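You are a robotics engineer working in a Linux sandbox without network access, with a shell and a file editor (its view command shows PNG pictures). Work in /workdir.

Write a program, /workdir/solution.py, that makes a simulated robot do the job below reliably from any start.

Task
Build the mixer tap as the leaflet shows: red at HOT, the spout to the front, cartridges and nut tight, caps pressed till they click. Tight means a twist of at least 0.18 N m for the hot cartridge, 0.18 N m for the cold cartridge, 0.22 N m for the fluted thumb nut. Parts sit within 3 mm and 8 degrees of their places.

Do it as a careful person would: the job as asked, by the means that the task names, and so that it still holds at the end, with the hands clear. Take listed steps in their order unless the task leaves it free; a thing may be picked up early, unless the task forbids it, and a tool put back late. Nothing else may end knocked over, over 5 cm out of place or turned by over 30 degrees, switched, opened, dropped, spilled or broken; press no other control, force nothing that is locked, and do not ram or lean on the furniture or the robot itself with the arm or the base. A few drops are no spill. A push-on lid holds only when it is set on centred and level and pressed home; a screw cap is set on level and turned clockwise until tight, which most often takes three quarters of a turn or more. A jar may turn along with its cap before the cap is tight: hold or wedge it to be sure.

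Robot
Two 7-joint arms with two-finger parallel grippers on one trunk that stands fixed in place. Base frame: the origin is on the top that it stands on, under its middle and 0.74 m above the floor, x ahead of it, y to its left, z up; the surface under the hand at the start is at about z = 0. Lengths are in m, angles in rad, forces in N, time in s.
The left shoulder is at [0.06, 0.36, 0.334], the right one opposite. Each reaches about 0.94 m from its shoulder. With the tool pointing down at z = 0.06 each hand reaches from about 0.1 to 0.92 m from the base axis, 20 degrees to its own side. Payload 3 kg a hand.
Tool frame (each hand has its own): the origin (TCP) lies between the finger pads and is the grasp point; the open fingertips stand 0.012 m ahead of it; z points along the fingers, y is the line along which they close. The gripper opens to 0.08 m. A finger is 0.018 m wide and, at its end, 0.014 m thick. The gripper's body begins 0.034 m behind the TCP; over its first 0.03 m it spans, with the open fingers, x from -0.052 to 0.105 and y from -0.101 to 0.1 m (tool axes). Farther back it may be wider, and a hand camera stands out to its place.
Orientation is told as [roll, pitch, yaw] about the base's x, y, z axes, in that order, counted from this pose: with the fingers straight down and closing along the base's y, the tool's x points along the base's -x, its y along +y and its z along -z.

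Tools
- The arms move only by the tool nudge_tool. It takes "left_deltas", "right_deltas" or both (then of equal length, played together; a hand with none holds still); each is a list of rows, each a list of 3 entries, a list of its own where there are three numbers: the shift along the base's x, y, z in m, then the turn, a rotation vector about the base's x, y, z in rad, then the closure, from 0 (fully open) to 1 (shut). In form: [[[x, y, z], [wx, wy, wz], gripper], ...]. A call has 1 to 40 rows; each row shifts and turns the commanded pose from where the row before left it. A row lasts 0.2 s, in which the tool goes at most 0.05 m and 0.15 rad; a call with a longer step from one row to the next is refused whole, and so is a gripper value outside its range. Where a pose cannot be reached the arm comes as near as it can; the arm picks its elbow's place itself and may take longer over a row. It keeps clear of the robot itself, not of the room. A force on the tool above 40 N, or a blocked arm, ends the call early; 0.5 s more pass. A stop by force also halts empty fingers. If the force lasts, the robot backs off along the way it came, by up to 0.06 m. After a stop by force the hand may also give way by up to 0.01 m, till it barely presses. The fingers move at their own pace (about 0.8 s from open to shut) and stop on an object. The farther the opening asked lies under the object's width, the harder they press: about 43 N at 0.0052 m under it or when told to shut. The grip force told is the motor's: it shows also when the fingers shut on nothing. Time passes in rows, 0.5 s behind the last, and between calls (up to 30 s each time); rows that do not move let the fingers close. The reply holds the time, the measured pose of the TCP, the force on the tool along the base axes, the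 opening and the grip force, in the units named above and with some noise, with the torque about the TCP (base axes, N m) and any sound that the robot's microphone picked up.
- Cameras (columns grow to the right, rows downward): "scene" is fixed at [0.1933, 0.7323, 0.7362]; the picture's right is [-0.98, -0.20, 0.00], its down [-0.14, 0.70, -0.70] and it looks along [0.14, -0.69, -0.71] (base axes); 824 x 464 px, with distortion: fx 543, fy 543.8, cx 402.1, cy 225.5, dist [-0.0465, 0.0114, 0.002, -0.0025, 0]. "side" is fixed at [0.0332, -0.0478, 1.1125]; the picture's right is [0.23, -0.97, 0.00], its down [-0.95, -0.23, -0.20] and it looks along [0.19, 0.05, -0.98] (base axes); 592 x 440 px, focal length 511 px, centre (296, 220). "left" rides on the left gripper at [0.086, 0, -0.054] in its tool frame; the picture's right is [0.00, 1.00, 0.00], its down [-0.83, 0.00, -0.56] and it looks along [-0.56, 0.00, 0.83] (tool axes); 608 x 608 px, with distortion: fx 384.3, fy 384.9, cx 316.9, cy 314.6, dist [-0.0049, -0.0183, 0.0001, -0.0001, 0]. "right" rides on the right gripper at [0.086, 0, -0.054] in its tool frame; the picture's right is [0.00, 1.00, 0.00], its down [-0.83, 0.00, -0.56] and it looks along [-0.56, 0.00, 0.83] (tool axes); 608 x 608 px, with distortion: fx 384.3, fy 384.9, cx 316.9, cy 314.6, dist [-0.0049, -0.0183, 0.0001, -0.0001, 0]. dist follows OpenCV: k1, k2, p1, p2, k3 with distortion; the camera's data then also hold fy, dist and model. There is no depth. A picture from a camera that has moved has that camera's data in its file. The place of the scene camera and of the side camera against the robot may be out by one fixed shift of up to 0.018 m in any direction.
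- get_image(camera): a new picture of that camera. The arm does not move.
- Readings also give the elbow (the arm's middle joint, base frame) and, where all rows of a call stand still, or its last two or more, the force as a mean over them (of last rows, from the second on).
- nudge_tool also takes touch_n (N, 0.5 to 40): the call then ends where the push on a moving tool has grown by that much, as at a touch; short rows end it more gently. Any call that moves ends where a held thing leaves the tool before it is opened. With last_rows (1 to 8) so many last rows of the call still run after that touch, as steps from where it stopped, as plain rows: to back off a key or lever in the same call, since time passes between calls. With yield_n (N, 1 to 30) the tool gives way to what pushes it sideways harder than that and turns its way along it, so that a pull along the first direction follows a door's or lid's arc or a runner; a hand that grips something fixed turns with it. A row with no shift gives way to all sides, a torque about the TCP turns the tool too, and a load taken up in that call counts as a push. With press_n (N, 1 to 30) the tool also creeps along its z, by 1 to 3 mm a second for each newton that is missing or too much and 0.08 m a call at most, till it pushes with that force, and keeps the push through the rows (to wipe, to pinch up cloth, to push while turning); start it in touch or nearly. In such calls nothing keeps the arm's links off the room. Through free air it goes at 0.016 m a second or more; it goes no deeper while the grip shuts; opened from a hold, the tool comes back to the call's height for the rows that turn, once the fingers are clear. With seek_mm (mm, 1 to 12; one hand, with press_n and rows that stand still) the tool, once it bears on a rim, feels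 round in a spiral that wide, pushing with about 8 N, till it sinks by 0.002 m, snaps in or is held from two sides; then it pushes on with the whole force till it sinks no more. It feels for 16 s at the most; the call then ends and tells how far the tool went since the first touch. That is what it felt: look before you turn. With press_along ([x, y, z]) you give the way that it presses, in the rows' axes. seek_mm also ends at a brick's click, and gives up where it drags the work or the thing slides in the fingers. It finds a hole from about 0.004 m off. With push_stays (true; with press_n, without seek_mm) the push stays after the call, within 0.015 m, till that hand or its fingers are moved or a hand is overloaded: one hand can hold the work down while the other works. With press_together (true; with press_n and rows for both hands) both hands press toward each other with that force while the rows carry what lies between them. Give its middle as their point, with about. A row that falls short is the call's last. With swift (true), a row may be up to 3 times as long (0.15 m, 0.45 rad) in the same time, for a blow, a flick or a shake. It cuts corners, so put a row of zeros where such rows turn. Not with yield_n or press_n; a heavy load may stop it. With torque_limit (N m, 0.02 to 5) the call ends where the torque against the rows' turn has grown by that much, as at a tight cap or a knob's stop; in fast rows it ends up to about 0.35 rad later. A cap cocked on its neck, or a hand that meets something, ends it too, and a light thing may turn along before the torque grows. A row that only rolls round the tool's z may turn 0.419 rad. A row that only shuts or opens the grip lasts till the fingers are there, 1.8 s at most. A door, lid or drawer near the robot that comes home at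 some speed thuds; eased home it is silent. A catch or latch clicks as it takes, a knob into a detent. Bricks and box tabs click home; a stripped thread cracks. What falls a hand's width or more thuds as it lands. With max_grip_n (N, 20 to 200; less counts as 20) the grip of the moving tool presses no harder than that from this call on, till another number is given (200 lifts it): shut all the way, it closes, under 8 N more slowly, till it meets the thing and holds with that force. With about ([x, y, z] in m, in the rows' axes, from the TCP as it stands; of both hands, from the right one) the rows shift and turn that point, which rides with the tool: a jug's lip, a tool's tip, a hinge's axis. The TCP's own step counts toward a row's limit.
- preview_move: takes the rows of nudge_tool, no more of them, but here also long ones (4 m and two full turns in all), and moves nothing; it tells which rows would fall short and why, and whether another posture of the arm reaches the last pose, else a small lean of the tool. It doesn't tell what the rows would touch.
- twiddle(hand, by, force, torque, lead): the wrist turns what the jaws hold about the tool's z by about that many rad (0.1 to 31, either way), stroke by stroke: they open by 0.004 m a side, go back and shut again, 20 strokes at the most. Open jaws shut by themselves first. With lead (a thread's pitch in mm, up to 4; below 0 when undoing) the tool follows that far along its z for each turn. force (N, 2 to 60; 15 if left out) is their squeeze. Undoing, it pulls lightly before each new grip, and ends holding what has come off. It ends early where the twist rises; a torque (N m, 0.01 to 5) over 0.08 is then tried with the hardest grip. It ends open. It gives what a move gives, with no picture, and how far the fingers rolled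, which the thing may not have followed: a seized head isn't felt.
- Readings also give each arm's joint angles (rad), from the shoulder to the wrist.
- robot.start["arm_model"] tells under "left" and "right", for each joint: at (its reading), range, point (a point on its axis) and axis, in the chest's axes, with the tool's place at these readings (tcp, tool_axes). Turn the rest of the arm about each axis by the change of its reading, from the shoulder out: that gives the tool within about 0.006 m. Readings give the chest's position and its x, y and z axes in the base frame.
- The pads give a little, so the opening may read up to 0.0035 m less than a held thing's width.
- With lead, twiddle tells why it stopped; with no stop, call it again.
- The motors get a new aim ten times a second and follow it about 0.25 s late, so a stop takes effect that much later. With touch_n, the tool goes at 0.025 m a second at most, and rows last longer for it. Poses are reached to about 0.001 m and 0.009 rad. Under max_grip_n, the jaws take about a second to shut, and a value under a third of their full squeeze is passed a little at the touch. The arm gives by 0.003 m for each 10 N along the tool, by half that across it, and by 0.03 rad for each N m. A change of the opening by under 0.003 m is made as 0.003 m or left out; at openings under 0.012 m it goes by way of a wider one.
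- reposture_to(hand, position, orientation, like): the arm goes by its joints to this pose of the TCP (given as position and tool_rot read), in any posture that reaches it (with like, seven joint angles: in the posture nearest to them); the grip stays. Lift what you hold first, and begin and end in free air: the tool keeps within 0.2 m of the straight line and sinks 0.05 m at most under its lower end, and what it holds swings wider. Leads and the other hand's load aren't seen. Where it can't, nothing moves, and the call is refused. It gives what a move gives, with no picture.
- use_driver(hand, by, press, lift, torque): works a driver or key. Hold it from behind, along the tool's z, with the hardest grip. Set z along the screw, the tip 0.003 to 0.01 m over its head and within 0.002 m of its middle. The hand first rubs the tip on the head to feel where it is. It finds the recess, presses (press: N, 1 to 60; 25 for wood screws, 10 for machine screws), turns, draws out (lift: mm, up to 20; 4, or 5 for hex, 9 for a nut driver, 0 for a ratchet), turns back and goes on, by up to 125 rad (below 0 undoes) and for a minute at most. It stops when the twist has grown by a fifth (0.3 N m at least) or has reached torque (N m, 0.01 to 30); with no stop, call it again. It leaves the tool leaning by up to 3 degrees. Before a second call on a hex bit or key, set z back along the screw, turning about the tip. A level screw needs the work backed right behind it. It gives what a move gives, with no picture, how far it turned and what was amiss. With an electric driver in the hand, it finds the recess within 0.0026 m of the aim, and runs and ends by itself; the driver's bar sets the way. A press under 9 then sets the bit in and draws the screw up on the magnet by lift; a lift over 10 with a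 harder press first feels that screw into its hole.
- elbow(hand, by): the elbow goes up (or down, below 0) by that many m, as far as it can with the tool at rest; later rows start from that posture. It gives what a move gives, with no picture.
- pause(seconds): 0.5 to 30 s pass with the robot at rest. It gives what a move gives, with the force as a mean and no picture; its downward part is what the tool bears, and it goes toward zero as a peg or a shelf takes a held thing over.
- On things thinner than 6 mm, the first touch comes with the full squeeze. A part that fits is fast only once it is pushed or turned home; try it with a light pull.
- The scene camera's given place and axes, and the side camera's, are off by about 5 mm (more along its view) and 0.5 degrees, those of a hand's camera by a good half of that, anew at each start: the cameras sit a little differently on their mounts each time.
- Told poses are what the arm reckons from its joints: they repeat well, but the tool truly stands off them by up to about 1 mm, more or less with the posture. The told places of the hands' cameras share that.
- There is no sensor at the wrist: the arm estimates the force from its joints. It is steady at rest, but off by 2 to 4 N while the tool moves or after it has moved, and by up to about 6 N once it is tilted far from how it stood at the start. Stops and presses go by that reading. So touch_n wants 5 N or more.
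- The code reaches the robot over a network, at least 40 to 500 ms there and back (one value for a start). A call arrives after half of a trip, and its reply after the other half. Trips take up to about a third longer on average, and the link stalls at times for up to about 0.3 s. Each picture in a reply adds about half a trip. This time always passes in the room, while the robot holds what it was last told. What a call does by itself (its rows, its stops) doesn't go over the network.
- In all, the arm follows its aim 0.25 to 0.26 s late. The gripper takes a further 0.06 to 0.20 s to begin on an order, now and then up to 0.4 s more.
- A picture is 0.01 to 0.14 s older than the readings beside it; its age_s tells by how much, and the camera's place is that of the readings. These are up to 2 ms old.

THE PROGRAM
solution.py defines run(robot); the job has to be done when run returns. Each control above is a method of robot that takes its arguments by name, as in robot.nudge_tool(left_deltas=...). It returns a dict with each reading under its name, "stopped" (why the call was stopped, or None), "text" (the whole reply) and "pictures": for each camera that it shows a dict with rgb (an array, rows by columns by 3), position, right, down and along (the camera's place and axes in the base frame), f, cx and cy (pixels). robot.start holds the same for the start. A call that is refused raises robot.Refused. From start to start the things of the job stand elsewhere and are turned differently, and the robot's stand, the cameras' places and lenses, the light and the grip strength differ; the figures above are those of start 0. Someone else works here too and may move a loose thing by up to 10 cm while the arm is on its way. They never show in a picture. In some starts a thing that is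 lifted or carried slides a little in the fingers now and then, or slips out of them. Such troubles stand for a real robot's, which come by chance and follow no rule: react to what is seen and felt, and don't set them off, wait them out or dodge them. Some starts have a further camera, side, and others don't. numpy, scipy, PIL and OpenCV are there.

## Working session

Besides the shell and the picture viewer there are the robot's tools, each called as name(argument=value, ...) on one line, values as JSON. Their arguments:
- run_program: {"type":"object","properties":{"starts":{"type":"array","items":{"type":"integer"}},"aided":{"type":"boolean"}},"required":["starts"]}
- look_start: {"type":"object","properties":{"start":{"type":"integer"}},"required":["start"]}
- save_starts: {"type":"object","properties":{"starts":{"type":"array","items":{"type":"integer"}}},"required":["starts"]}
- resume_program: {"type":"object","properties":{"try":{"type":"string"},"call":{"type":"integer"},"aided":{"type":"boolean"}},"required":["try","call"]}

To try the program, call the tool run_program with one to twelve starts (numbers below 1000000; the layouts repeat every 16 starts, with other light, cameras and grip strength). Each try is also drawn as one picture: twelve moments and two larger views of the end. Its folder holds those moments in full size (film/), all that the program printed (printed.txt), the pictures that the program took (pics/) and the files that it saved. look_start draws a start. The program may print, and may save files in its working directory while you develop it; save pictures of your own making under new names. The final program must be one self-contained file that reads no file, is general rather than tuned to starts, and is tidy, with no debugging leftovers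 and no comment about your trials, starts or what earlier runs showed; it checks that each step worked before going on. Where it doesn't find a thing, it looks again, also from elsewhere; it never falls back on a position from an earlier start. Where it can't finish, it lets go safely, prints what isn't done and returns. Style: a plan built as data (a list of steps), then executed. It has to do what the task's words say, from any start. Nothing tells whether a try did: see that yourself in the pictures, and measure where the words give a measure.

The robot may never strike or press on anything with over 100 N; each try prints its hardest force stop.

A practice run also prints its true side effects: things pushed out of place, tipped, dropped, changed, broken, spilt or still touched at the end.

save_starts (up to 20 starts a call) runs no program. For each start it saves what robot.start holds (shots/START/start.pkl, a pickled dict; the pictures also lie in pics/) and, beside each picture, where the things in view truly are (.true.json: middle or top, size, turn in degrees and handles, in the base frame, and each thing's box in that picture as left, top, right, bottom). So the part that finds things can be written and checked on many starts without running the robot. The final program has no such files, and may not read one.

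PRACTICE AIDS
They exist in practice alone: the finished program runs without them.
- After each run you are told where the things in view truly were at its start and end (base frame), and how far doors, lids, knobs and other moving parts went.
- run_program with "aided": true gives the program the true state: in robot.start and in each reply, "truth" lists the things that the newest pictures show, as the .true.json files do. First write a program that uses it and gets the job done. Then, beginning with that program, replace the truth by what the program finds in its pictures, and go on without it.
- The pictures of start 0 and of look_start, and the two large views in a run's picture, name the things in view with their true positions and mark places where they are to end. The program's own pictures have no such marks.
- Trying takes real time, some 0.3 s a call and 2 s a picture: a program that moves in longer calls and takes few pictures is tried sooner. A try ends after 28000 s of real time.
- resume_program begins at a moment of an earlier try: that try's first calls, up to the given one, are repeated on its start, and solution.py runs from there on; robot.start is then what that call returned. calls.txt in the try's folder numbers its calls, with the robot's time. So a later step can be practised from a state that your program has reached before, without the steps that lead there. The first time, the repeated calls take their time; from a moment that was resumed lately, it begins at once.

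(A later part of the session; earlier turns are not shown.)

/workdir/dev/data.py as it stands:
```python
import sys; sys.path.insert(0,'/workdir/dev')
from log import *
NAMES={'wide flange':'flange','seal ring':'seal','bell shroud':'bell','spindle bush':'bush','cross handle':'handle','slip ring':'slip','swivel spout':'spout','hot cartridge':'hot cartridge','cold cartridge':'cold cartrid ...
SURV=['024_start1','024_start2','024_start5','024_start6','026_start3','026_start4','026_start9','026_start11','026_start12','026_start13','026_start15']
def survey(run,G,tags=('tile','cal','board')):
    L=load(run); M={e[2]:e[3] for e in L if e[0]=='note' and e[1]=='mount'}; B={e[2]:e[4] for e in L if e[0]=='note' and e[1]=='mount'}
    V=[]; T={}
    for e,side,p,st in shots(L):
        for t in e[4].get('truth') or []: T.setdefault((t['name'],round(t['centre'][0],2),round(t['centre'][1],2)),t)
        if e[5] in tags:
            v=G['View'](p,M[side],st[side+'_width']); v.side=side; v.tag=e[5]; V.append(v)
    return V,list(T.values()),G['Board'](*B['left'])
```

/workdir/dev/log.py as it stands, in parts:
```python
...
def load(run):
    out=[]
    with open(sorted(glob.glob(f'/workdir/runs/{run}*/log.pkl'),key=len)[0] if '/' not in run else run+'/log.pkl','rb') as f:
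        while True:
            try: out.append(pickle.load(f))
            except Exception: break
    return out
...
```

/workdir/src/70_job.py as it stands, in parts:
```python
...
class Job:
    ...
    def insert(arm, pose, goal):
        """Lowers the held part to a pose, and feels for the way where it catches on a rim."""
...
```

```bash
cd /workdir; cat src/70_job*
```

```text
# ---------------------------------------------------------------- the job

class Job:
    """The two arms, the room, and the things that the steps are made of."""

    def __init__(self, robot):
        self.link = Link(robot)
        left, right = (robot.start[f'{side}_position'][1] for side in ('left', 'right'))
        self.room = Room((min(right - 0.12, -0.5), max(left + 0.12, 0.5)), np.array([[0.5, -1.0], [0.5, 1.0]]))
        self.arms = [Arm(self.link, self.room, side) for side in ('left', 'right')][::1 if left + right > 0 else -1]
        self.arms[0].other, self.arms[1].other = self.arms[::-1]
        self.room.shoulders = [arm.chain.shoulder for arm in self.arms]
        self.refused = []
        self.last_fall = None

    def use(self, arm):
        """Makes this the working arm, with the other out of its way."""
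        self.arms = [arm, arm.other]
        arm.other.rest()
        return arm

    # -- finding

    def find_board(self):
        between = np.mean([self.link.robot.start[f'{arm.side}_position'][1] for arm in self.arms])
        for aside, yaw in grid([0, 0.2, -0.2], [0, 0.8]):
            target = np.array([0.34, between + aside, 0])
            for arm in self.arms:
                for view in arm.look_at(target, 0.44, yaw):
                    board = spot_board(view, target)
                    if board:
                        return board
        raise Trouble('the board does not show')

    def calibrate(self, arm):
        """Learns how an arm's camera sits, and where that arm finds the board."""
        board, views = self.room.board, []
        for along, distance, yaw, leans in (
                (0, 0.32, 0, (0.6, 0.45, 0.75, 0.3)), (0.05, 0.24, -1.4, (0, 0.15, 0.3)),
                (-0.06, 0.24, -0.5, (0.6, 0.45, 0.75, 0.3)), (0.06, 0.24, 0.5, (0, 0.15, 0.3, 0.5)),
                (-0.05, 0.24, 1.5, (0.2, 0, 0.4)), (0, 0.24, 2.7, (0, 0.2))):
            tag(self, 'cal')
            views += arm.look_at(board.place([LABEL_AT[0], along, LABEL_AT[2]]), distance, yaw, leans)
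        arm.mount, arm.board = fit_mount_and_board(views, board)
        note(self, 'mount', arm.side, arm.mount, (arm.board.xy, arm.board.yaw))

    def look_over(self, targets, distance, yaw=0.0, leans=STRAIGHT_DOWN):
        """Views of points on the table, each from the nearer arm if it can."""
        views, left = [], []
        for arm in self.arms:
            mine = [at for at in targets if norm(at - arm.chain.shoulder) <= norm(at - arm.other.chain.shoulder)]
            if arm.board is None:
                self.calibrate(self.use(arm))
            tag(self, 'tile')
            for target in mine + left[:]:
                seen = self.use(arm).look_at(target, distance, yaw, leans)
                views += seen
                left += [] if seen else [target]
        return views

    def look_round(self, target, distance, first):
        """Views of a point from three sides, the first at one of these leans."""
        sides = ((0, first), (1.8, SLANTING), (-1.8, SLANTING))
        return [view for yaw, leans in sides for view in self.look_over([target], distance, yaw, leans)]

    def loose(self):
        """How many parts of each kind are still to be fitted."""
        fitted = [part.kind for part in self.room.fitted.values()]
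        return {kind: kind.count - fitted.count(kind) for kind in KINDS.values() if fitted.count(kind) < kind.count}

    def missing(self):
        return [kind for kind, count in self.loose().items() if len(self.room.of_kind(kind)) < count]

    def survey(self, shift=0.0, yaw=0.0):
        middle = self.room.board.xy[1]
        targets = [np.array([x, middle + y + shift, 0]) for y in (-0.39, -0.13, 0.13, 0.39) for x in (0.2, 0.5)]
        views = self.look_over(targets, 0.38, yaw)
        leaflet = None if self.room.racks else find_leaflet(views, self.room.board)
        if leaflet is not None:
            self.room.leaflet = leaflet
        self.room.take_stock(views, Area([0.33, middle], (0.36, 0.66), 1.5 * MM), self.loose())
        return views

    def sift(self, views, near, reach):
        """Looks in some views for the missing parts, however they may lie, and measures its finds from close by."""
        room = self.room
        for kind in self.missing():
            ground = Ground(room, near, reach)
            guesses = locate(room.discounted(views, kind, 0.5), kind, ground)
            for guess in (guess for guess in guesses[:3] if guess.score > 0.7 * guesses[0].score > 0):
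                close = self.look_round(guess.middle, 0.22, SLANTING)
                if len(close) > 1:
                    part = inspect(room.discounted(close, kind, 0.9), guess, ground)
                    part.score = pose_score(room.discounted(close, kind, 0.5), kind, ground, 0.6, True)(
                        part.middle[None], part.axes[None])[0]
                    note(self, 'sift', kind.name, guess.score, part.score, part.middle, np.degrees(part.tilt), part.foot, part.axes)
                    if part.score > 0.8:
                        room.parts.append(part.settled())
                        break
                    room.doubtful.append(part)

    def search_round(self, near, upright):
        """Looks for what is missing round a place, where it may be taken to stand upright or not."""
        target = point(near, 0)
        if upright:
            views = self.look_over([target], 0.36, 0.6) + self.look_over([target], 0.3, -0.6)
            self.room.take_stock(views, Area(near[:2], 0.24, 1.5 * MM), self.loose())
        if self.missing():
            self.sift(self.look_round(target, 0.34, STRAIGHT_DOWN), near, 0.22)

    def search(self):
        """Looks for what is missing over the whole table, from new sides."""
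        for shift, yaw in ((0.06, 0.6), (-0.06, -0.6)):
            if self.missing():
                self.sift(self.survey(shift, yaw), [0.33, self.room.board.xy[1]], (0.36, 0.66))

    def find(self, kind):
        """The loose parts of a kind. Where one is missing it is looked for, and at worst the best guess is taken."""
        room = self.room
        if kind in self.missing():
            room.mirages = [part for part in room.mirages if isinstance(part, Fallen)]
            self.search()
        guesses = [part for part in room.doubtful if part.kind is kind and part.score > 0.5]
        if kind in self.missing() and guesses:
            room.parts.append(max(guesses, key=lambda part: part.score))
        room.doubtful.clear()
        if not room.of_kind(kind):
            raise Trouble(f'no {kind.name} is to be seen')
        return room.of_kind(kind)

    # -- taking

    def come_down(self, way):
        """Goes to an approach's gate, and makes sure that the arm reaches its pose from there."""
        arm = self.use(way.arm)
        self.refused.append(way)
        arm.travel(way.gate)
        if not arm.can_glide(way.pose.level(min(way.gate.at[2], way.pose.at[2] + LOOK_HEIGHT)), way.pose):
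            raise Trouble(f'the {arm.side} arm cannot reach down there')
        self.refused.pop()
        arm.way = way

    def lose(self, part, why):
        """Forgets where a part was taken to be, so that it is looked for again."""
        self.room.parts.remove(part)
        if isinstance(part, Fallen):
            self.room.fell_near = part.middle
        else:
            self.room.lost_near = part.foot
        raise Trouble(why)

    def look_closely(self, arm, part, hold):
        """Measures an upright part from just over it, and returns the pose at which to take it."""
        tag(self, 'pre ' + part.kind.name)
        view = arm.look()
        seen = refine(view, refine(view, part, 0.008), 1.5 * MM, 0, 0.15)
        note(self, 'pre', part.kind.name, part.foot, part.yaw, seen.foot, seen.yaw, seen.score, face_shows(view, seen))
        if face_shows(view, seen) < 0.3:
            self.room.mirages.append(part)
            self.lose(part, f'the {part.kind.name} is not where it was')
        part.foot, part.yaw = seen.foot, seen.yaw
        pose = hold.pose(part.foot, part.yaw)
        if self.room.gap(hand_at(pose, arm.opening), passed_round(part)) < 0:
            raise Trouble(f'the {part.kind.name} lies otherwise than it seemed')
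        return pose

    def take(self, part, way, hold):
        """Closes the jaws on a part as planned."""
        arm, kind, upright = way.arm, part.kind, isinstance(part, Part)
        self.use(arm).set_opening(way.opening)
        self.come_down(way)
        arm.feel(way.pose.moved(LOOK_HEIGHT * UP), 8, 0.02)
        pose = self.look_closely(arm, part, hold) if upright else way.pose
        self.refused.append(way)
        arm.glide(pose.moved(0.03 * UP + max(0, kind.height * MM - pose.at[2] + part.foot[2]) * UP * 0.5), 0.02)
        if not self.reach(arm, pose):
            self.lose(part, f'the hand met something on its way down to the {kind.name}')
        arm.set_opening(0.0, kind.grip)
        if not hold.fits(arm.read('width')) or arm.read('grip_force') < 8:
            self.room.mirages += [] if upright or arm.read('width') > hold.narrowest() else [part]
            arm.set_opening(way.opening)
            self.lose(part, f'the jaws did not close on the {kind.name} as they should')
        self.refused.pop()
        self.room.parts.remove(part)
        foot = (part.foot - arm.read('position')) @ arm.measured_axes() * [1, 0, 1]
        arm.hold = replace(hold, foot=foot) if upright else hold
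        return arm

    @staticmethod
    def reach(arm, pose):
        """Goes gently down to a pose. False where something stops the hand above it."""
        return any(arm.feel(pose, step=step) or arm.read('position')[2] < pose.at[2] + 2 * MM for step in (4 * MM, 2 * MM))

    # -- setting down

    def deliver(self, arm, goal):
        """Sets the held part at its goal and lets go. Returns the part as it then stands."""
        hold, name, home = arm.hold, arm.hold.kind.name, goal.foot(arm, goal.home)
        if hold.kind.squashed and arm.read('width') < (hold.kind.width - 2) * MM:  # it drops home as it springs round
            goal = replace(goal, home=goal.entry + MM, caught=goal.entry + 4 * MM)
        way = delivery(arm, hold, goal, self.refused)
        if way is None:
            raise Trouble(f'the {arm.side} hand cannot bring the {name} to its place')
        low = hold.foot_at(way.pose.at, way.pose.axes)[2]
        over = way.pose.moved((goal.entry + 6 * MM - low) * UP)
        tag(self, 'carry ' + name)
        if not arm.carry(over, way.pose):
            note(self, 'high', name)
            arm.leave()
            self.come_down(way)
            arm.glide(over, 0.02)
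        arm.way = way
        tag(self, 'insert ' + name)
        self.insert(arm, way.pose, goal)
        height = arm.foot_height()
        note(self, 'in', name, height, low)
        if height > goal.caught and arm.feel(arm.pose.moved(5 * MM * UP), 8, MM):
            raise Trouble(f'the {name} did not go onto its place')
        part = hold.fallen.moved(arm.pose.at, arm.axes) if hold.fallen else Part(hold.kind, home, way.pose.yaw + hold.twist)
        arm.hold = None
        arm.set_opening(way.opening)
        arm.glide(arm.pose.level(max(way.pose.at[2] + 0.04, goal.entry + 0.03)), 0.02)
        return part

    @staticmethod
    def insert(arm, pose, goal):
        """Lowers the held part to a pose, and feels for the way where it catches on a rim."""
        low = arm.hold.foot_at(pose.at, pose.axes)[2]
        arm.feel(pose.moved(-0.5 * MM * UP), step=2 * MM)
        if goal.push:
            arm.feel(pose.moved(-4.5 * MM * UP), goal.push, 1.5 * MM)
        elif arm.foot_height() > low + 2 * MM:
            arm.feel(pose.moved(-0.5 * MM * UP), 9, 1.5 * MM)
        if arm.foot_height() > min(goal.caught, low + 3 * MM) and goal.entry > goal.home:
            arm.nudge([arm.row()] * 3, press_n=10, seek_mm=4, press_along=[0, 0, -1])
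            arm.take_measured_pose()
            if arm.foot_height() > low + MM:
                arm.feel(arm.pose.moved((low - arm.foot_height()) * UP), max(9, goal.push), 1.5 * MM)

    def put_aside(self, arm):
        """Stands the held part on the bare table, where it is easy to take again, and looks at it there."""
        kind, loose, room = arm.hold.kind, arm.hold.loose, self.room
        area = Area([0.36, room.board.xy[1]], (0.24, 0.54), 0.03)
        feet = area.points(0.0)[room.open_table(area)].astype(float)
        own, other = (norm(feet[:, :2] - one.chain.shoulder[:2], axis=1) for one in (arm, arm.other))
        feet = feet[(own > 0.3) & (own < 0.7) & (other > 0.25)]
        free = np.minimum(gap_to_posts(feet[:, None], room.posts()), room.gap_to_furniture(feet[:, None]) - 0.02)
        handy = np.minimum(free, 0.11) - 0.1 * norm(feet - arm.pose.level(0).at, axis=1)
        for foot in feet[np.argsort(-handy)[:40]]:
            yaws = [yaw for yaw in np.arange(18) * np.pi / 9 if room.gap(foot + kind.footprint(yaw)) > 0.02]
            goal = Goal(lambda _: foot[:2], 0.0, 6 * MM, 0.0, yaws)
            if delivery(arm, arm.hold, goal, self.refused):
                part = self.deliver(arm, goal)
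                arm.leave()
                if isinstance(part, Fallen) and part.on_edge():  # a picture would not tell which face is its top
                    room.parts.append(part.on_edge())
                else:
                    self.search_round(foot, upright=not loose)
                return
        raise Trouble('there is no free place on the table')

    def make_room(self, part):
        """Puts aside the neighbour that keeps the hands from a part."""
        def hinders(other):
            self.room.parts.remove(other)
            way, _ = choose_grasp(self.arms, part, None, self.refused)
            self.room.parts.append(other)
            return way is not None

        gaps = {other: gap_to_posts(part.foot[None], other.posts()) for other in self.room.parts if other is not part}
        near = sorted((other for other in gaps if gaps[other] < 0.13), key=gaps.get)
        for other in chain(filter(hinders, near), near):
            way, hold = choose_grasp(self.arms, other, None, self.refused)
            if way:
                return self.put_aside(self.take(other, way, hold))
        self.refused.clear()
        raise Trouble(f'no hand can get at the {part.kind.name}')

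    def fetch(self, kind, goal):
        """The arm that holds a part of this kind so that it can bring it to the goal."""
        for _ in range(6):
            parts = sorted(self.find(kind), key=lambda part: norm(part.foot[:2] - goal.spot(self.arms[0])))
            fallen = [(None, part) for part in parts if isinstance(part, Fallen)]
            for wanted, part in chain(fallen, product((goal, None), (part for part in parts if isinstance(part, Part)))):
                way, hold = choose_grasp(self.arms, part, wanted, self.refused)
                if way:
                    note(self, 'plan', kind.name, way.arm.side, way.pose, way.opening, way.cost, wanted is None)
                    arm = self.take(part, way, hold)
                    if wanted:
                        return arm
                    self.put_aside(arm)
                    break
            else:
                self.make_room(parts[0])
        raise Trouble(f'no hand can bring the {kind.name} to its place')

    # -- working on the tap

    def topmost(self):
        return list(self.room.fitted.values())[-1]

    def unseat(self, why):
        """Counts the part that was fitted last as loose again, where it stands."""
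        self.room.parts.append(self.room.fitted.popitem()[1])
        raise Unseated(why)

    def stand_over(self, spot, yaws, opening, around, extra=lambda way: 0):
        """Brings a hand, fingers straight down, to over a spot (as its arm finds it) where it works on some parts."""
        ways = [approach(arm, Pose(spot(arm), yaw), [opening], around) for arm in self.arms for yaw in yaws]
        way = cheapest((way for way in ways if way and not like_any(way.arm, way.pose, self.refused)),
                       lambda way: extra(way) + 0.3 * (way.arm is not self.arms[0]))
        if way is None:
            self.refused.clear()
            raise Trouble('no hand reaches the place')
        self.use(way.arm).set_opening(opening)
        self.come_down(way)
        return way

    def feel_for(self, kind, seat, goal):
        """A part that has slipped over a seat and is felt to have fallen onto it as it should, or None."""
        room, xy = self.room, self.room.board.seat(seat)
        near, self.last_fall = self.last_fall, None
        there = [part for part in room.of_kind(kind) if isinstance(part, Fallen) and norm(part.foot[:2] - xy) < 5 * MM]
        if near is None or norm(near[:2] - xy) > 0.04 or not (there or kind in self.missing()):
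            return None
        room.parts = [part for part in room.parts if part not in there]
        top = (kind.face if kind.flats else kind.height) * MM
        inside = max([radius + 2.5 for radius, end in SEAT_PROFILES[seat] if end * MM > goal.home + top - 2 * MM] + [6.5])
        way = self.stand_over(lambda arm: goal.foot(arm, goal.home + top + 12 * MM),
                              room.board.yaw + np.arange(8) * np.pi / 4, 2 * inside * MM, self.stack(seat))
        arm = way.arm
        arm.feel(way.pose.level(goal.entry + top + 0.025), 8, 0.02)
        nothing = arm.feel(way.pose.moved(-3 * MM * UP), 9, 2 * MM)
        height = arm.read('position')[2] - 12 * MM - top
        note(self, 'felt', kind.name, nothing, height)
        arm.glide(arm.pose.level(max(arm.pose.at[2] + 0.04, goal.entry + 0.03)), 0.02)
        if not nothing and height < goal.caught + MM:
            return Part(kind, goal.foot(arm, goal.home), goal.yaws[0])
        arm.leave()
        room.parts += there or ([] if nothing else [Part(kind, goal.foot(arm, height), goal.yaws[0])])
        return None

    def stack(self, seat):
        return [part for (where, _), part in self.room.fitted.items() if where == seat]

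    # -- after a trouble

    def recover(self):
        """Brings the working hand up empty, with what it held put aside, and looks for what was lost."""
        arm = self.arms[0]
        if arm.hold:
            self.put_aside(arm)
        if arm.way:
            arm.set_opening(max(arm.opening, arm.way.opening))
        arm.leave()
        fell, lost = self.room.fell_near, self.room.lost_near
        self.room.fell_near = self.room.lost_near = None
        if fell is not None:
            self.last_fall = fell
            self.search_round(fell, upright=False)
        if lost is not None:
            self.search_round(lost, upright=True)

    def finish(self):
        """Lets go of what is still held, on whatever is under it, and takes the hands away."""
        for arm in self.arms:
            with suppress(Trouble):
                if arm.hold:
                    arm.feel(arm.pose.moved(-arm.foot_height() * UP), step=5 * MM)
                    opening, arm.hold = arm.hold.openings()[1], None
                    arm.set_opening(opening)
            arm.hold = None
            with suppress(Trouble):
                arm.leave()
                arm.rest()
```

```bash
cd /workdir; cat src/75_steps* src/80_plan* dev/spy.py dev/inject.py
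```

```text
# ---------------------------------------------------------------- the steps

@dataclass(frozen=True)
class Survey:
    def __str__(self):
        return 'find the board and the parts'

    def do(self, job):
        job.room.settle_round(job.find_board())
        job.survey()
        job.search()


@dataclass(frozen=True)
class Fit:
    """Takes a part and sets it on a seat. Heights are those of its foot, in mm."""
    part: str
    seat: str
    entry: float
    caught: float
    home: float
    push: float = 0
    yaw: float = 0
    check: Callable = None

    def __str__(self):
        return f'set the {self.part} on the {self.seat} seat'

    def do(self, job):
        kind = KINDS[self.part]
        count = kind.limbs or 18
        yaws = job.room.board.yaw + self.yaw + np.arange(count) * 2 * np.pi / count
        goal = Goal(lambda arm: arm.board.seat(self.seat), self.entry * MM, self.caught * MM, self.home * MM, yaws, self.push)
        part = job.feel_for(kind, self.seat, goal) or job.deliver(job.fetch(kind, goal), goal)
        arm = job.arms[0]
        tag(job, 'done ' + kind.name)
        view = arm.look()
        arm.leave()
        note(job, 'done', kind.name, part.foot, part.yaw)
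        if self.check and not self.check(view, part):
            job.room.parts.append(part)
            raise Trouble(f'the {kind.name} does not sit as it should')
        job.room.fitted[self.seat, self.home] = part


@dataclass(frozen=True)
class Tighten:
    """Screws the topmost part of a seat down until it is tight."""
    seat: str
    grip: float     # the height of the grasp point over the part's foot
    home: float
    pitch: float
    torque: float

    def __str__(self):
        return f'tighten the part on the {self.seat} seat'

    @staticmethod
    def awkwardness(way):
        """The cost of a folded elbow, and of a wrist that has too little room for half a turn."""
        kinematics = way.arm.chain
        clockwise = -np.sign(kinematics.forward(way.joints)[3][6, 2])
        off_centre = way.joints[6] + clockwise * np.pi / 2 - (kinematics.low[6] + kinematics.high[6]) / 2
        return 5 * max(0, way.joints[3] - 2.6) + abs(off_centre)

    def turn_on(self, job, part):
        """Turns the part on by some strokes. True where the twist rose to the torque."""
        count = part.kind.flats or 12
        way = job.stand_over(lambda arm: point(arm.board.seat(self.seat), part.foot[2] + self.grip * MM),
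                             part.yaw + np.arange(count) * 2 * np.pi / count, (2 * part.kind.radius + 12) * MM,
                             job.stack(self.seat), self.awkwardness)
        arm = way.arm
        tag(job, 'tighten')
        job.refused.append(way)
        arm.glide(way.pose.moved(0.03 * UP), 0.02)
        if not job.reach(arm, way.pose):
            raise Trouble(f'the hand does not come down round the {part.kind.name}')
        reply = arm.move('twiddle', hand=arm.side, by=3 * np.pi, force=20, torque=self.torque, lead=self.pitch)
        arm.take_measured_pose()
        arm.opening = float(arm.read('width'))
        rolled = float(re.search(r'fingers rolled: (\S+)', reply['text'])[1])
        part.foot[2] = max(self.home * MM, part.foot[2] - rolled / (2 * np.pi) * self.pitch * MM)
        note(job, 'twiddle', part.kind.name, rolled, part.foot[2], reply['stopped'])
        if arm.opening < way.opening - 5 * MM:
            arm.set_opening(way.opening)
        if 'passed its limit' in reply['text']:
            raise Trouble(f'the hand was stopped while turning the {part.kind.name}')
        job.refused.pop()
        arm.leave()
        return 'rose to the torque' in reply['text']

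    def do(self, job):
        part, was_tight = job.topmost(), False
        for _ in range(12):
            tight = self.turn_on(job, part)
            if tight and (was_tight or part.foot[2] < (self.home + 0.8) * MM):
                part.foot[2] = self.home * MM
                return
            was_tight = tight
        job.unseat(f'the {part.kind.name} does not come tight')


@dataclass(frozen=True)
class Press:
    """Presses the topmost part of a seat home with the fingertips."""
    seat: str
    opening: float
    home: float
    slack: float    # how far over its home it may end
    click: bool = False

    def __str__(self):
        return f'press the part on the {self.seat} seat home'

    def do(self, job):
        part = job.topmost()
        reach = (part.kind.height + 12) * MM
        way = job.stand_over(lambda arm: point(arm.board.seat(self.seat), self.home * MM + reach),
                             job.room.board.yaw + np.arange(8) * np.pi / 4, self.opening * MM, job.stack(self.seat))
        arm = way.arm
        tag(job, 'press ' + part.kind.name)
        arm.glide(way.pose.moved(0.02 * UP), 0.02)
        job.link.sounds.clear()
        for force in (6, 14, 27, 36):
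            arm.feel(way.pose.moved(-0.014 * UP), force, 2 * MM if force < 10 else 0.7 * MM)
            over = arm.read('position')[2] - way.pose.at[2]
            clicked = self.click and any('snap' in sound or 'click' in sound for sound in job.link.sounds)
            note(job, 'press', part.kind.name, self.home * MM + over, list(job.link.sounds), force)
            home = clicked or (abs(over) < self.slack * MM and force > (30 if self.click else 10))
            arm.glide(way.pose.moved((over + 2 * MM) * UP), 0.01)
            if home:
                break
        arm.leave()
        if not home:
            job.unseat(f'the {part.kind.name} does not go home')
        part.foot[2] = self.home * MM


@dataclass(frozen=True)
class Swivel:
    """Turns the spout on its post until it points to the front, or by some degrees to the left of it."""
    offset: float
    slack: float

    def __str__(self):
        return 'turn the spout to the front'

    def do(self, job):
        spout = next(part for part in job.stack('middle') if part.kind.name == 'spout')
        wanted = job.room.board.yaw + np.pi + np.radians(self.offset)
        tube = point(0.084 * heading(wanted), spout.foot[2] + 0.042)
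        for _ in range(4):
            arm = job.arms[0]
            tag(job, 'spout')
            views = arm.look_at(spout.foot + tube * [0.7, 0.7, 0.4], 0.2, 0, (0.6, 0.45, 0.75, 0.3))
            if not views:
                job.use(arm.other)
                continue
            seen = replace(spout, foot=point(arm.board.seat('middle'), spout.foot[2]), yaw=wanted)
            spout.yaw = refine(views[0], seen, yaw=0.5).yaw
            note(job, 'swivel', np.degrees(spout.yaw - wanted), self.offset)
            if abs(spout.yaw - wanted) < np.radians(self.slack):
                return
            way = job.stand_over(lambda arm: point(arm.board.seat('middle'), 0) + tube, [wanted, wanted + np.pi],
                                 FULL_OPENING, [spout])
            way.arm.glide(way.pose.moved(0.03 * UP), 0.02)
            if not job.reach(way.arm, way.pose):
                raise Trouble('the hand does not come down round the spout')
            for opening in (0.0, 0.03):
                way.arm.set_opening(opening)
            way.arm.leave()
        raise Trouble('the spout does not turn to the front')


# ---------------------------------------------------------------- the plan

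SIDES = ('hot', 'cold')
PLAN = [
    Survey(),
    *(Fit('flange', seat, entry=50.4, caught=29, home=24) for seat in SIDES),
    *(Fit('seal', seat, entry=50.4, caught=48.8, home=46, check=seal_sits) for seat in SIDES),
    *(step for seat in SIDES for step in (
        Fit(f'{seat} cartridge', seat, entry=51, caught=48.5, home=45),
        Tighten(seat, grip=27, home=41, pitch=1.5, torque=0.32))),
    *(Fit('bell', seat, entry=97.7, caught=39, home=34) for seat in SIDES),
    *(Fit('bush', seat, entry=97.7, caught=84, home=77) for seat in SIDES),
    *(step for seat in SIDES for step in (
        Fit('handle', seat, entry=97.7, caught=94, home=85, push=14),
        Press(seat, opening=13, home=77.4, slack=1))),
    *(step for seat, colour in zip(SIDES, ('red', 'blue')) for step in (
        Fit(f'{colour} cap', seat, entry=97.7, caught=95, home=93, push=10),
        Press(seat, opening=0, home=91.7, slack=0.6, click=True))),
    Fit('slip ring', 'middle', entry=93.6, caught=72, home=40),
    Fit('spout', 'middle', entry=93.6, caught=52, home=45, yaw=np.pi + np.radians(5)),
    Fit('slip ring', 'middle', entry=93.6, caught=81.5, home=77),
    Swivel(offset=5, slack=2),  # tightening the nut drags the spout back by about as much
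    Fit('nut', 'middle', entry=93.6, caught=91.7, home=88.9),
    Tighten('middle', grip=15.5, home=82, pitch=1.25, torque=0.38),
    Swivel(offset=0, slack=4.5)]
TRIES = 8


def run(robot):
    robot = Spy(robot)
    job = Job(robot)
    number, troubles = 0, Counter()
    while number < len(PLAN) and max(troubles.values(), default=0) < TRIES:
        step = PLAN[number]
        note(job, 'step', str(step))
        try:
            job.recover()
            step.do(job)
            job.refused.clear()
            number += 1
        except Trouble as trouble:
            print(f'While trying to {step}: {trouble}.')
            note(job, 'trouble', str(step), str(trouble))
            troubles[number] += 1
            number -= isinstance(trouble, Unseated)
    job.finish()
    print('Not done from ' + str(PLAN[number]) if number < len(PLAN) else 'The tap is built.')
    robot.close()
import pickle as _pk, time as _time
def _plain(x):
    if hasattr(x, '__dataclass_fields__'):
        return x.name if isinstance(x, Kind) else {k: _plain(getattr(x, k)) for k in x.__dataclass_fields__}
    if isinstance(x, (list, tuple)): return [_plain(v) for v in x]
    return x.copy() if isinstance(x, np.ndarray) else x
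def note(job, *a): job.link.robot.note(*_plain(a))
def tag(job, t): job.link.robot.tag = t
class Spy:
    def __init__(s, robot):
        s.r = robot; s.start = robot.start; s.Refused = robot.Refused; s.tag = ''; s.n = 0; s.last = robot.start
        s.f = open('log.pkl', 'wb'); s.t0 = _time.time()
        _pk.dump(('start', {k: v for k, v in robot.start.items() if k != 'pictures'}), s.f)
    def note(s, *a): _pk.dump(('note', *a), s.f); s.f.flush()
    def close(s): s.f.flush(); print('real', round(_time.time() - s.t0), 'cpu', round(_time.process_time()))
    def __getattr__(s, name):
        def call(**kw):
            s.n += 1
            try: r = getattr(s.r, name)(**kw)
            except s.Refused as e:
                _pk.dump(('refused', s.n, name, kw, str(e)), s.f); raise
            d = dict(r)
            if d.get('pictures'):
                d['pictures'] = {c: {**p, 'rgb': cv2.imencode('.jpg', p['rgb'][:, :, ::-1], [cv2.IMWRITE_JPEG_QUALITY, 98, cv2.IMWRITE_JPEG_SAMPLING_FACTOR, cv2.IMWRITE_JPEG_SAMPLING_FACTOR_444])[1]} for c, p in d['pictures'].items()}
            if 'left_position' in r: s.last = r
            _pk.dump(('call', s.n, name, kw, d, s.tag, _time.time() - s.t0), s.f); s.f.flush()
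            return r
        return call




class Butter(Spy):
    "Practice only: opens the jaws for a moment in the middle of some carries."
    P = 0.3; KINDS = None
    def __init__(s, robot):
        super().__init__(robot); s.job = None; s.done = set()
        s.rng = np.random.default_rng(int(abs(robot.start['pictures']['scene']['position'][0]) * 1e7) % 100000)
    def nudge_tool(s, **kw):
        call = _Spy.__getattr__(s, 'nudge_tool')
        key = next(k for k in kw if k.endswith('_deltas')); rows = kw[key]; step = len(s.job.room.fitted)
        arm = s.job.arms[0]
        if s.tag.startswith('carry') and arm.hold and len(rows) > 5 and len(kw) == 1 and step not in s.done:
            s.done.add(step)
            if s.rng.random() < s.P and (not s.KINDS or arm.hold.kind.name in s.KINDS):
                k = int(s.rng.integers(1, len(rows) - 2))
                g = max(0.0, 1 - (float(arm.read('width')) + 0.008) / 0.08)
                call(**{key: (rows[:k] + [[r[0], r[1], g] for r in rows[k:k + 3]])[:40]})
                note(s.job, 'drop', arm.hold.kind.name, k, len(rows))
                print('dropped', arm.hold.kind.name, end='; ')
                return call(**{key: [arm.row()]})
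        return call(**kw)


_Job = Job
def Job(robot):
    robot.job = _Job(robot)
    return robot.job
_Spy = Spy
def run(robot, _run=run):
    global Spy
    Spy = lambda r: Butter(r)
    _run(robot)
```

```bash
cd /workdir; ls runs | tail -20; cat dev/notes.py dev/crop.py dev/trouble.py dev/show.py dev/log.py dev/resift.py; python dev/trouble.py 035 2>&1 | head -120
```

```text
031_start7
031_start8
032_start0
032_start3
032_start5
032_start9
033_start0
034_start0
034_start10
034_start13
034_start3
034_start6
035_start1
035_start11
035_start12
035_start14
035_start2
035_start4
035_start7
035_start8
import sys; sys.path.insert(0,'/workdir/dev')
from log import *
from data import NAMES
def notes(run,a=0,b=10**9):
    L=load(run); n=0; T=[]; r=lambda v:(np.array(v)*1e3).round().astype(int).tolist()
    def truth(name,at):
        c=[t for t in T if NAMES.get(t['name'],'').split()[-1:]==name.split()[-1:]]
        if not c: return ''
        t=min(c,key=lambda t:np.linalg.norm(np.subtract(t['centre'],at)[:2])); return f"| true {r(t['centre'])} t{t['tilt']}"
    for e in L[1:]:
        if e[0] in('call','refused'): n=e[1]
        if e[0]=='call' and e[4].get('truth'): T=e[4]['truth']
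        if not a<=n<=b: continue
        if e[0]=='call' and e[4].get('stopped') and 'passed its limit' in e[4]['stopped']: print(n,'FORCE',e[5],e[4]['stopped'][50:90])
        if e[0]!='note': continue
        k=e[1]
        if k=='sift': print(n,f'sift {e[2]} {e[3]:.2f}>{e[4]:.2f} {r(e[5])} t{e[6]:.0f}',truth(e[2],e[5]))
        elif k=='plan': print(n,f"plan {e[2]} {e[3]} {r(e[4]['at'])} yaw {e[4]['yaw']:.1f} lean {e[4]['lean']}",'ASIDE' if e[7] else '')
        elif k=='pre' and (e[8]<0.6 or np.linalg.norm(e[3]-e[5])>0.003): print(n,f'pre {e[2]} {r(e[3])} {r(e[5])} face {e[8]:.2f}',truth(e[2],e[5]))
        elif k=='in' : print(n,f'in {e[2]} {e[3]*1e3:.1f}/{e[4]*1e3:.1f}')
        elif k=='trouble': print(n,'TROUBLE',e[3])
        elif k in('drop','felt','high','aside'): print(n,*e[1:])
if __name__=='__main__': notes(sys.argv[1],*map(int,sys.argv[2:]))
import sys; sys.path.insert(0,'/workdir/dev')
from log import *
def crops(run,a,b,at,half=70,size=280,cols=5):
    G=code(); L=load(run); out=[]
    for e,side,p,st in shots(L):
        if a<=e[1]<=b:
            v=G['View'](p,np.zeros(6),0.05); u=v.project(np.array(at,float))
            if not(0<u[0]<608 and 0<u[1]<608): continue
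            im=cv2.resize(cv2.getRectSubPix(p['rgb'],(2*half,2*half),tuple(map(float,u))),(size,size),interpolation=cv2.INTER_CUBIC)[:,:,::-1].copy()
            cv2.putText(im,str(e[1]),(3,15),0,0.5,(0,255,255)); out.append(im)
    out+=[out[0]*0]*(-len(out)%cols)
    cv2.imwrite('/workdir/tmp/a.png',np.vstack([np.hstack(out[i:i+cols]) for i in range(0,len(out),cols)]))
if __name__=='__main__': crops(sys.argv[1],int(sys.argv[2]),int(sys.argv[3]),[float(x)/1e3 for x in sys.argv[4].split(',')],*map(int,sys.argv[5:]))
import sys; sys.path.insert(0,'/workdir/dev')
from log import *
for run in sys.argv[1:]:
    L=load(run); n=0; print(run)
    for e in L[1:]:
        if e[0] in('call','refused'): n=e[1]
        if e[0]=='note' and e[1]=='trouble': print('  ',n,*e[2:])
        if e[0]=='call' and e[4].get('stopped') and 'passed its limit' in e[4]['stopped']: print('  ',n,'FORCE',e[2],e[5],e[4]['stopped'][:90])
import sys; sys.path.insert(0,'/workdir/dev')
from data import *
def brief(run,a=0,b=10**9,calls=True):
    L=load(run); n=0
    for e in L[1:]:
        if e[0] in('call','refused'): n=e[1]
        if not a<=n<=b: continue
        if e[0]=='note': print('   NOTE',*[np.round(x,4) if isinstance(x,(float,np.ndarray)) else x for x in e[1:]])
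        elif e[0]=='refused': print(n,'REFUSED',e[2],e[4][:150])
        elif calls:
            r=e[4]; kw=e[3]; side=kw.get('hand') or kw.get('camera') or ('left' if 'left_deltas' in kw else 'right')
            extra=[l[:110] for l in r['text'].split('\n') if l.startswith(('stopped','heard','the ','fingers','left hand','right hand'))]
            opts={k:v for k,v in kw.items() if k in('touch_n','press_n','seek_mm')}
            if 'left_position' in r: print(n,f"{r['time_s']:.0f}s",e[2][:5],side[0],e[5],opts or '',(np.array(r[side+'_position'])*1000).round(1).tolist(),r[side+'_tool_rot'],'F',r[side+'_force'],'w',r[side+'_width'],r[side+'_grip_force'],*extra)
            else: print(n,e[2],side[0],e[5],*extra)
if __name__=='__main__': brief(sys.argv[1],*map(int,sys.argv[2:]))
import pickle,glob,numpy as np,cv2,os
np.set_printoptions(precision=3,suppress=True,linewidth=170)
def load(run):
    out=[]
    with open(sorted(glob.glob(f'/workdir/runs/{run}*/log.pkl'),key=len)[0] if '/' not in run else run+'/log.pkl','rb') as f:
        while True:
            try: out.append(pickle.load(f))
            except Exception: break
    return out
def pic(e):
    p=dict(list(e[4]['pictures'].values())[0]); p['rgb']=np.ascontiguousarray(cv2.imdecode(p['rgb'],1)[:,:,::-1]); return p
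def shots(L,tag=None):
    "(entry, side, picture, state) for each picture"
    last=L[0][1]; out=[]
    for e in L:
        if e[0]!='call': continue
        if 'left_position' in e[4]: last=e[4]
        if e[2]=='get_image' and (tag is None or e[5].startswith(tag)): out.append((e,e[3]['camera'],pic(e),last))
    return out
def code(*parts):
    G={}
    for f in sorted(glob.glob('/workdir/src/*.py')): exec(compile(open(f).read(),f,'exec'),G)
    return G
import sys; sys.path.insert(0,'/workdir/dev')
from log import *
from data import NAMES
from multiprocessing import Pool
cv2.setNumThreads(1)
G=code(); globals().update(G)
def items(run,name):
    L=load(run); mount={}; pics=[]; st=L[0][1]; n=0
    sh=[np.array(st['arm_model'][s]['point'][1])+st['chest position'] for s in('left','right')]
    for e in L[1:]:
        if e[0]=='call':
            n=e[1]
            if 'left_position' in e[4]: st=e[4]
            if e[2]=='get_image': pics=pics[-2:]+[(e,st[e[3]['camera']+'_width'])]
        if e[0]=='note' and e[1]=='mount': mount[e[2]]=e[3]; B=e[4]
        if e[0]=='note' and e[1]=='sift' and name in e[2] and e[4]>0.75: yield run,n,e,pics,dict(mount),B,sh
def views_of(pics,mount): return [View(pic(p),mount[p[3]['camera']],w) for p,w in pics]
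def one(it):
    run,n,e,pics,mount,B,sh=it; kind=KINDS[e[2]]
    room=Room((-1,1),None); room.settle_round(Board(*B)); room.leaflet=room.leaflet+[0.3,0]; room.shoulders=sh
    T=[t for t in pics[-1][0][4]['truth'] if NAMES.get(t['name'],'').split()[-1:]==e[2].split()[-1:]]
    if not T: return None
    t=min(T,key=lambda t:norm(t['centre']-e[5]))
    if t['tilt'] not in(0,180) or t['foot_top_z'][0]>0.002: return None
    V=views_of(pics,mount); ground=Ground(room,e[5],0.1); score=pose_score(V,kind,ground,0.6,True)
    f=[level_fit(score,kind,e[5],turn(UP,bearing(e[8][:,0]))@turn([1,0,0],flip),True) for flip in(0,np.pi)]
    d=(f[0].score-f[1].score)*(1 if t['tilt']==0 else -1)
    return f"{run[2:]}/{n} {e[2]} t{t['tilt']} was {e[6]:.0f}: {f[0].score:.2f} {f[1].score:.2f} margin {d:+.2f}"
if __name__=='__main__':
    I=[it for pat in sys.argv[2:] for r in sorted(glob.glob(f'/workdir/runs/{pat}*')) for it in items(r.split('/')[-1],sys.argv[1])]
    with Pool(2) as P:
        for s in P.imap(one,I):
            if s: print(s)
035
   141 set the hot cartridge on the hot seat the hot cartridge slipped out of the left hand
   193 set the hot cartridge on the hot seat no hot cartridge is to be seen
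   235 set the hot cartridge on the hot seat no hot cartridge is to be seen
   277 set the hot cartridge on the hot seat no hot cartridge is to be seen
   319 set the hot cartridge on the hot seat no hot cartridge is to be seen
   361 set the hot cartridge on the hot seat no hot cartridge is to be seen
   403 set the hot cartridge on the hot seat no hot cartridge is to be seen
   445 set the hot cartridge on the hot seat no hot cartridge is to be seen
```

```bash
cd /workdir; for s in 2 4 8; do echo == $s; python dev/notes.py 035_start$s | cut -c1-150 | head -90; done
```

```text
== 2
45 plan flange right [486, 99, 14] yaw -4.2 lean 0 
56 in flange 24.0/24.0
61 plan flange left [43, -155, 17] yaw -6.0 lean 0.8 
63 TROUBLE the left arm finds no clear way
63 plan flange left [45, -154, 16] yaw -6.0 lean 0.95 
73 TROUBLE the flange slipped out of the left hand
89 sift flange 1.31>1.24 [151, -171, 5] t0 | true [151, -171, 5] t0
89 plan flange left [151, -171, 16] yaw -6.1 lean 0.35 
101 in flange 24.0/24.0
106 plan seal right [150, 224, 38] yaw -0.3 lean 0.2 
110 TROUBLE the right arm cannot reach down there
110 plan seal right [150, 224, 39] yaw -1.6 lean 0.5 
118 high seal
124 TROUBLE the seal slipped out of the right hand
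137 sift seal 1.10>0.99 [214, 135, 2] t11 | true [213, 135, 3] t0
137 plan seal right [218, 135, 14] yaw 3.0 lean 0.0 ASIDE
148 in seal 0.9/1.0
166 sift seal 1.19>1.04 [119, -12, 1] t0 | true [119, -12, 3] t0
166 plan seal right [121, -11, 17] yaw -5.6 lean 0.8 
177 in seal 50.7/51.4
182 TROUBLE the seal does not sit as it should
182 plan seal right [369, 48, 58] yaw 2.0 lean 0 
187 pre seal [369, 48, 46] [371, 42, 46] face -0.10 | true [367, 36, 46] t43
187 TROUBLE the seal is not where it was
207 sift seal 0.59>0.52 [426, -96, 19] t66 | true [367, 36, 46] t43
214 sift seal 0.59>0.46 [192, 114, 25] t33 | true [367, 36, 46] t43
220 sift seal 0.53>0.66 [179, 118, 34] t34 | true [367, 36, 46] t43
244 sift seal 0.45>0.63 [309, 176, 1] t0 | true [367, 36, 46] t43
251 sift seal 0.34>0.65 [506, -322, 9] t6 | true [359, -318, 27] t0
275 sift seal 0.33>0.66 [506, -322, 9] t9 | true [359, -318, 27] t0
282 sift seal 0.31>0.55 [426, 93, 12] t66 | true [367, 36, 46] t43
288 sift seal 0.30>0.57 [198, 115, 14] t64 | true [367, 36, 46] t43
288 plan seal right [508, -322, 15] yaw 3.0 lean -0.2 ASIDE
296 TROUBLE there is no free place on the table
296 TROUBLE there is no free place on the table
296 TROUBLE there is no free place on the table
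296 TROUBLE there is no free place on the table
== 4
45 plan flange left [468, 191, 14] yaw -3.1 lean 0 
56 in flange 23.9/24.0
61 plan flange left [526, -60, 14] yaw -6.0 lean 0 
72 in flange 24.0/24.0
77 plan seal right [297, 246, 37] yaw 0.4 lean 0 
89 in seal 46.3/46.0
94 plan seal left [285, -310, 38] yaw -4.5 lean 0.2 
107 in seal 48.0/46.0
112 plan hot cartridge right [279, 197, 32] yaw 1.2 lean 0 
124 in hot cartridge 45.8/45.0
153 plan cold cartridge right [267, -360, 35] yaw -0.8 lean 0.65 
158 pre cold cartridge [267, -360, 6] [268, -361, 6] face 0.57 | true [268, -361, 34] t0
164 in cold cartridge 45.7/45.0
186 plan bell left [543, 327, 41] yaw -5.5 lean 0 
191 pre bell [543, 327, 0] [546, 326, 0] face 0.96 | true [546, 327, 22] t0
197 in bell 33.9/34.0
202 plan bell right [131, -235, 43] yaw -5.2 lean 0.95 
214 in bell 34.1/34.0
219 plan bush right [377, 142, 14] yaw -2.1 lean 0 
229 drop bush 7 12
230 TROUBLE the bush slipped out of the right hand
244 sift bush 1.12>1.14 [318, 176, 7] t89 | true [318, 177, 8] t90
244 plan bush left [318, 176, 16] yaw -0.4 lean 0.2 ASIDE
254 in bush -0.6/0.0
270 sift bush 1.12>1.15 [450, 206, 7] t88 | true [451, 207, 7] t90
270 plan bush left [450, 209, 16] yaw 4.9 lean -0.35 ASIDE
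281 in bush 6.4/3.5
282 TROUBLE the bush did not go onto its place
286 in bush 6.6/3.5
287 TROUBLE the bush did not go onto its place
291 in bush 6.7/3.5
292 TROUBLE the bush did not go onto its place
296 in bush 6.6/3.5
297 TROUBLE the bush did not go onto its place
301 in bush 6.8/3.5
302 TROUBLE the bush did not go onto its place
306 in bush 6.6/3.5
307 TROUBLE the bush did not go onto its place
311 in bush 6.7/3.5
312 TROUBLE the bush did not go onto its place
== 8
63 plan flange left [489, 123, 14] yaw -0.3 lean 0 
75 in flange 24.3/24.0
80 plan flange left [481, 299, 14] yaw -0.3 lean 0 
91 in flange 24.6/24.0
96 plan seal left [196, 404, 39] yaw 0.4 lean 0.95 
107 in seal 45.8/46.0
112 plan seal right [168, -9, 37] yaw -2.5 lean 0 
124 in seal 46.3/46.0
129 plan hot cartridge left [219, 354, 34] yaw -0.1 lean 0.95 
140 drop hot cartridge 3 17
141 TROUBLE the hot cartridge slipped out of the left hand
193 TROUBLE no hot cartridge is to be seen
235 TROUBLE no hot cartridge is to be seen
277 TROUBLE no hot cartridge is to be seen
319 TROUBLE no hot cartridge is to be seen
361 TROUBLE no hot cartridge is to be seen
403 TROUBLE no hot cartridge is to be seen
445 TROUBLE no hot cartridge is to be seen
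```

```bash
cd /workdir; python dev/show.py 035_start8 138 152 | cut -c1-200; python dev/crop.py 035_start8 141 175 227,339,40 80
```

```text
138 260s nudge l pre hot cartridge  [217.0, 352.1, 33.7] [0.003, 0.95, -0.098] F [-0.7, 0.0, 0.0] w 0.0246 26.8
139 preview_move l carry hot cartridge
140 262s nudge l carry hot cartridge  [265.0, 304.3, 69.0] [0.007, 0.951, -0.065] F [-1.2, 1.2, -1.0] w 0.0324 0.0
   NOTE drop hot cartridge 3 17
141 264s nudge l carry hot cartridge  [264.9, 304.5, 68.9] [0.007, 0.951, -0.065] F [-1.3, 1.2, -1.0] w 0.0 21.4
   NOTE trouble set the hot cartridge on the hot seat the hot cartridge slipped out of the left hand
   NOTE step set the hot cartridge on the hot seat
142 265s nudge l carry hot cartridge  [264.6, 304.7, 159.9] [-0.004, 0.946, -0.067] F [-1.6, -1.1, -1.4] w 0.0 20.5
143 267s repos l tile  [281.1, 299.8, 249.6] [0.005, 0.499, -0.263] F [-1.0, -1.4, 0.0] w 0.0 21.1
144 get_image l tile
145 270s repos l tile  [276.0, 316.4, 249.9] [0.003, 0.501, 0.843] F [-0.5, 0.0, -0.3] w 0.0 21.0
146 get_image l tile
147 272s repos l tile  [268.8, 288.2, 249.9] [-0.005, 0.497, -1.368] F [-0.7, 0.7, -1.1] w 0.0 21.5
148 get_image l tile
149 280s repos l tile  [255.3, 335.9, 171.4] [0.0, 0.501, -0.122] F [0.3, -1.0, -0.4] w 0.0 20.8
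150 get_image l tile
151 284s repos l tile  [344.0, 612.7, 654.6] [-0.004, 0.0, 0.728] F [-0.2, 1.6, 0.6] w 0.0 21.1
152 288s repos l tile  [210.0, 36.0, 289.2] [0.0, 0.501, -0.557] F [0.0, -1.2, 0.4] w 0.0 21.1
```

View /workdir/tmp/a.png

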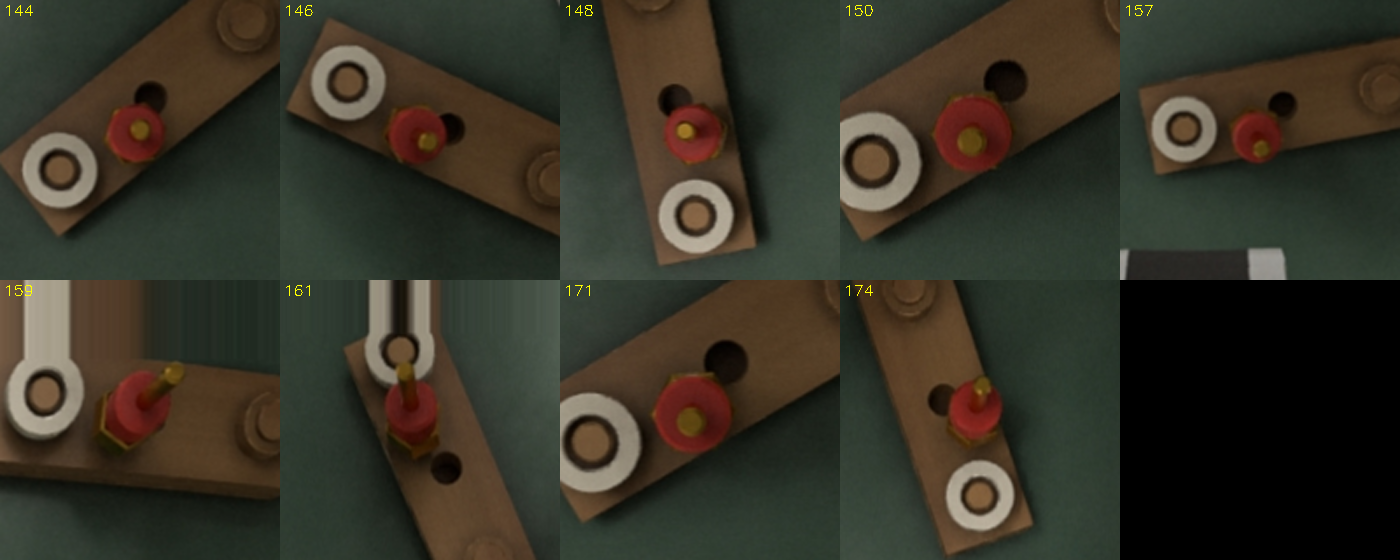

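```bash
cd /workdir; cat > dev/slips.py <<'E'
import sys; sys.path.insert(0,'/workdir/dev')
from log import *
for pat in sys.argv[1:]:
  for r in sorted(glob.glob(f'/workdir/runs/{pat}*')):
    try: L=load(r)
    except Exception: continue
    out=[]; inj=-99; n=0; lifts=0; t=0
    for e in L[1:]:
        if e[0]=='call': n=e[1]; t=e[4].get('time_s',t)
        if e[0]=='note' and e[1]=='drop': inj=n
        if e[0]=='note' and e[1]=='plan': lifts+=1
        if e[0]=='note' and e[1]=='trouble' and 'slipped' in e[3] and n-inj>3: out.append(f"{e[3].split(' slipped')[0][4:]}#{lifts}@{t:.0f}")
    print(r.split('/')[-1],lifts,*out)
E
python dev/slips.py 02 030 031 032 034 035 | awk 'NF>2 || $2>10'
```

```text
028_start0 19 flange#1@113
028_start3 18
028_start4 14
029_start0 12 handle#11@664
029_start1 19
029_start2 11 flange#4@206 bell#11@681
029_start6 18
029_start7 18
029_start8 19
029_start9 6 flange#1@113 hot cartridge#6@318
030_start0 20
030_start10 18
030_start11 19
030_start12 19 flange#1@95
030_start13 7 seal#3@162
030_start14 18
030_start15 20
030_start2 3 flange#3@156
030_start5 18
030_start9 21 bell#7@513
031_start1 18
031_start10 19
031_start14 21
031_start3 14
031_start4 27
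031_start6 17
031_start7 22
031_start8 18
032_start0 13
032_start3 23 flange#5@377
032_start5 12
032_start9 13
034_start10 12
034_start13 10 flange#4@239
034_start3 11 flange#2@180 flange#3@232
034_start6 12 flange#2@157
035_start1 26
035_start11 41 cold cartridge#9@684 bell#19@1755 handle#25@1994 blue cap#33@2393
035_start12 26 handle#18@1038
035_start14 26
035_start2 10 flange#3@151 seal#6@270
035_start4 11
035_start7 32
```

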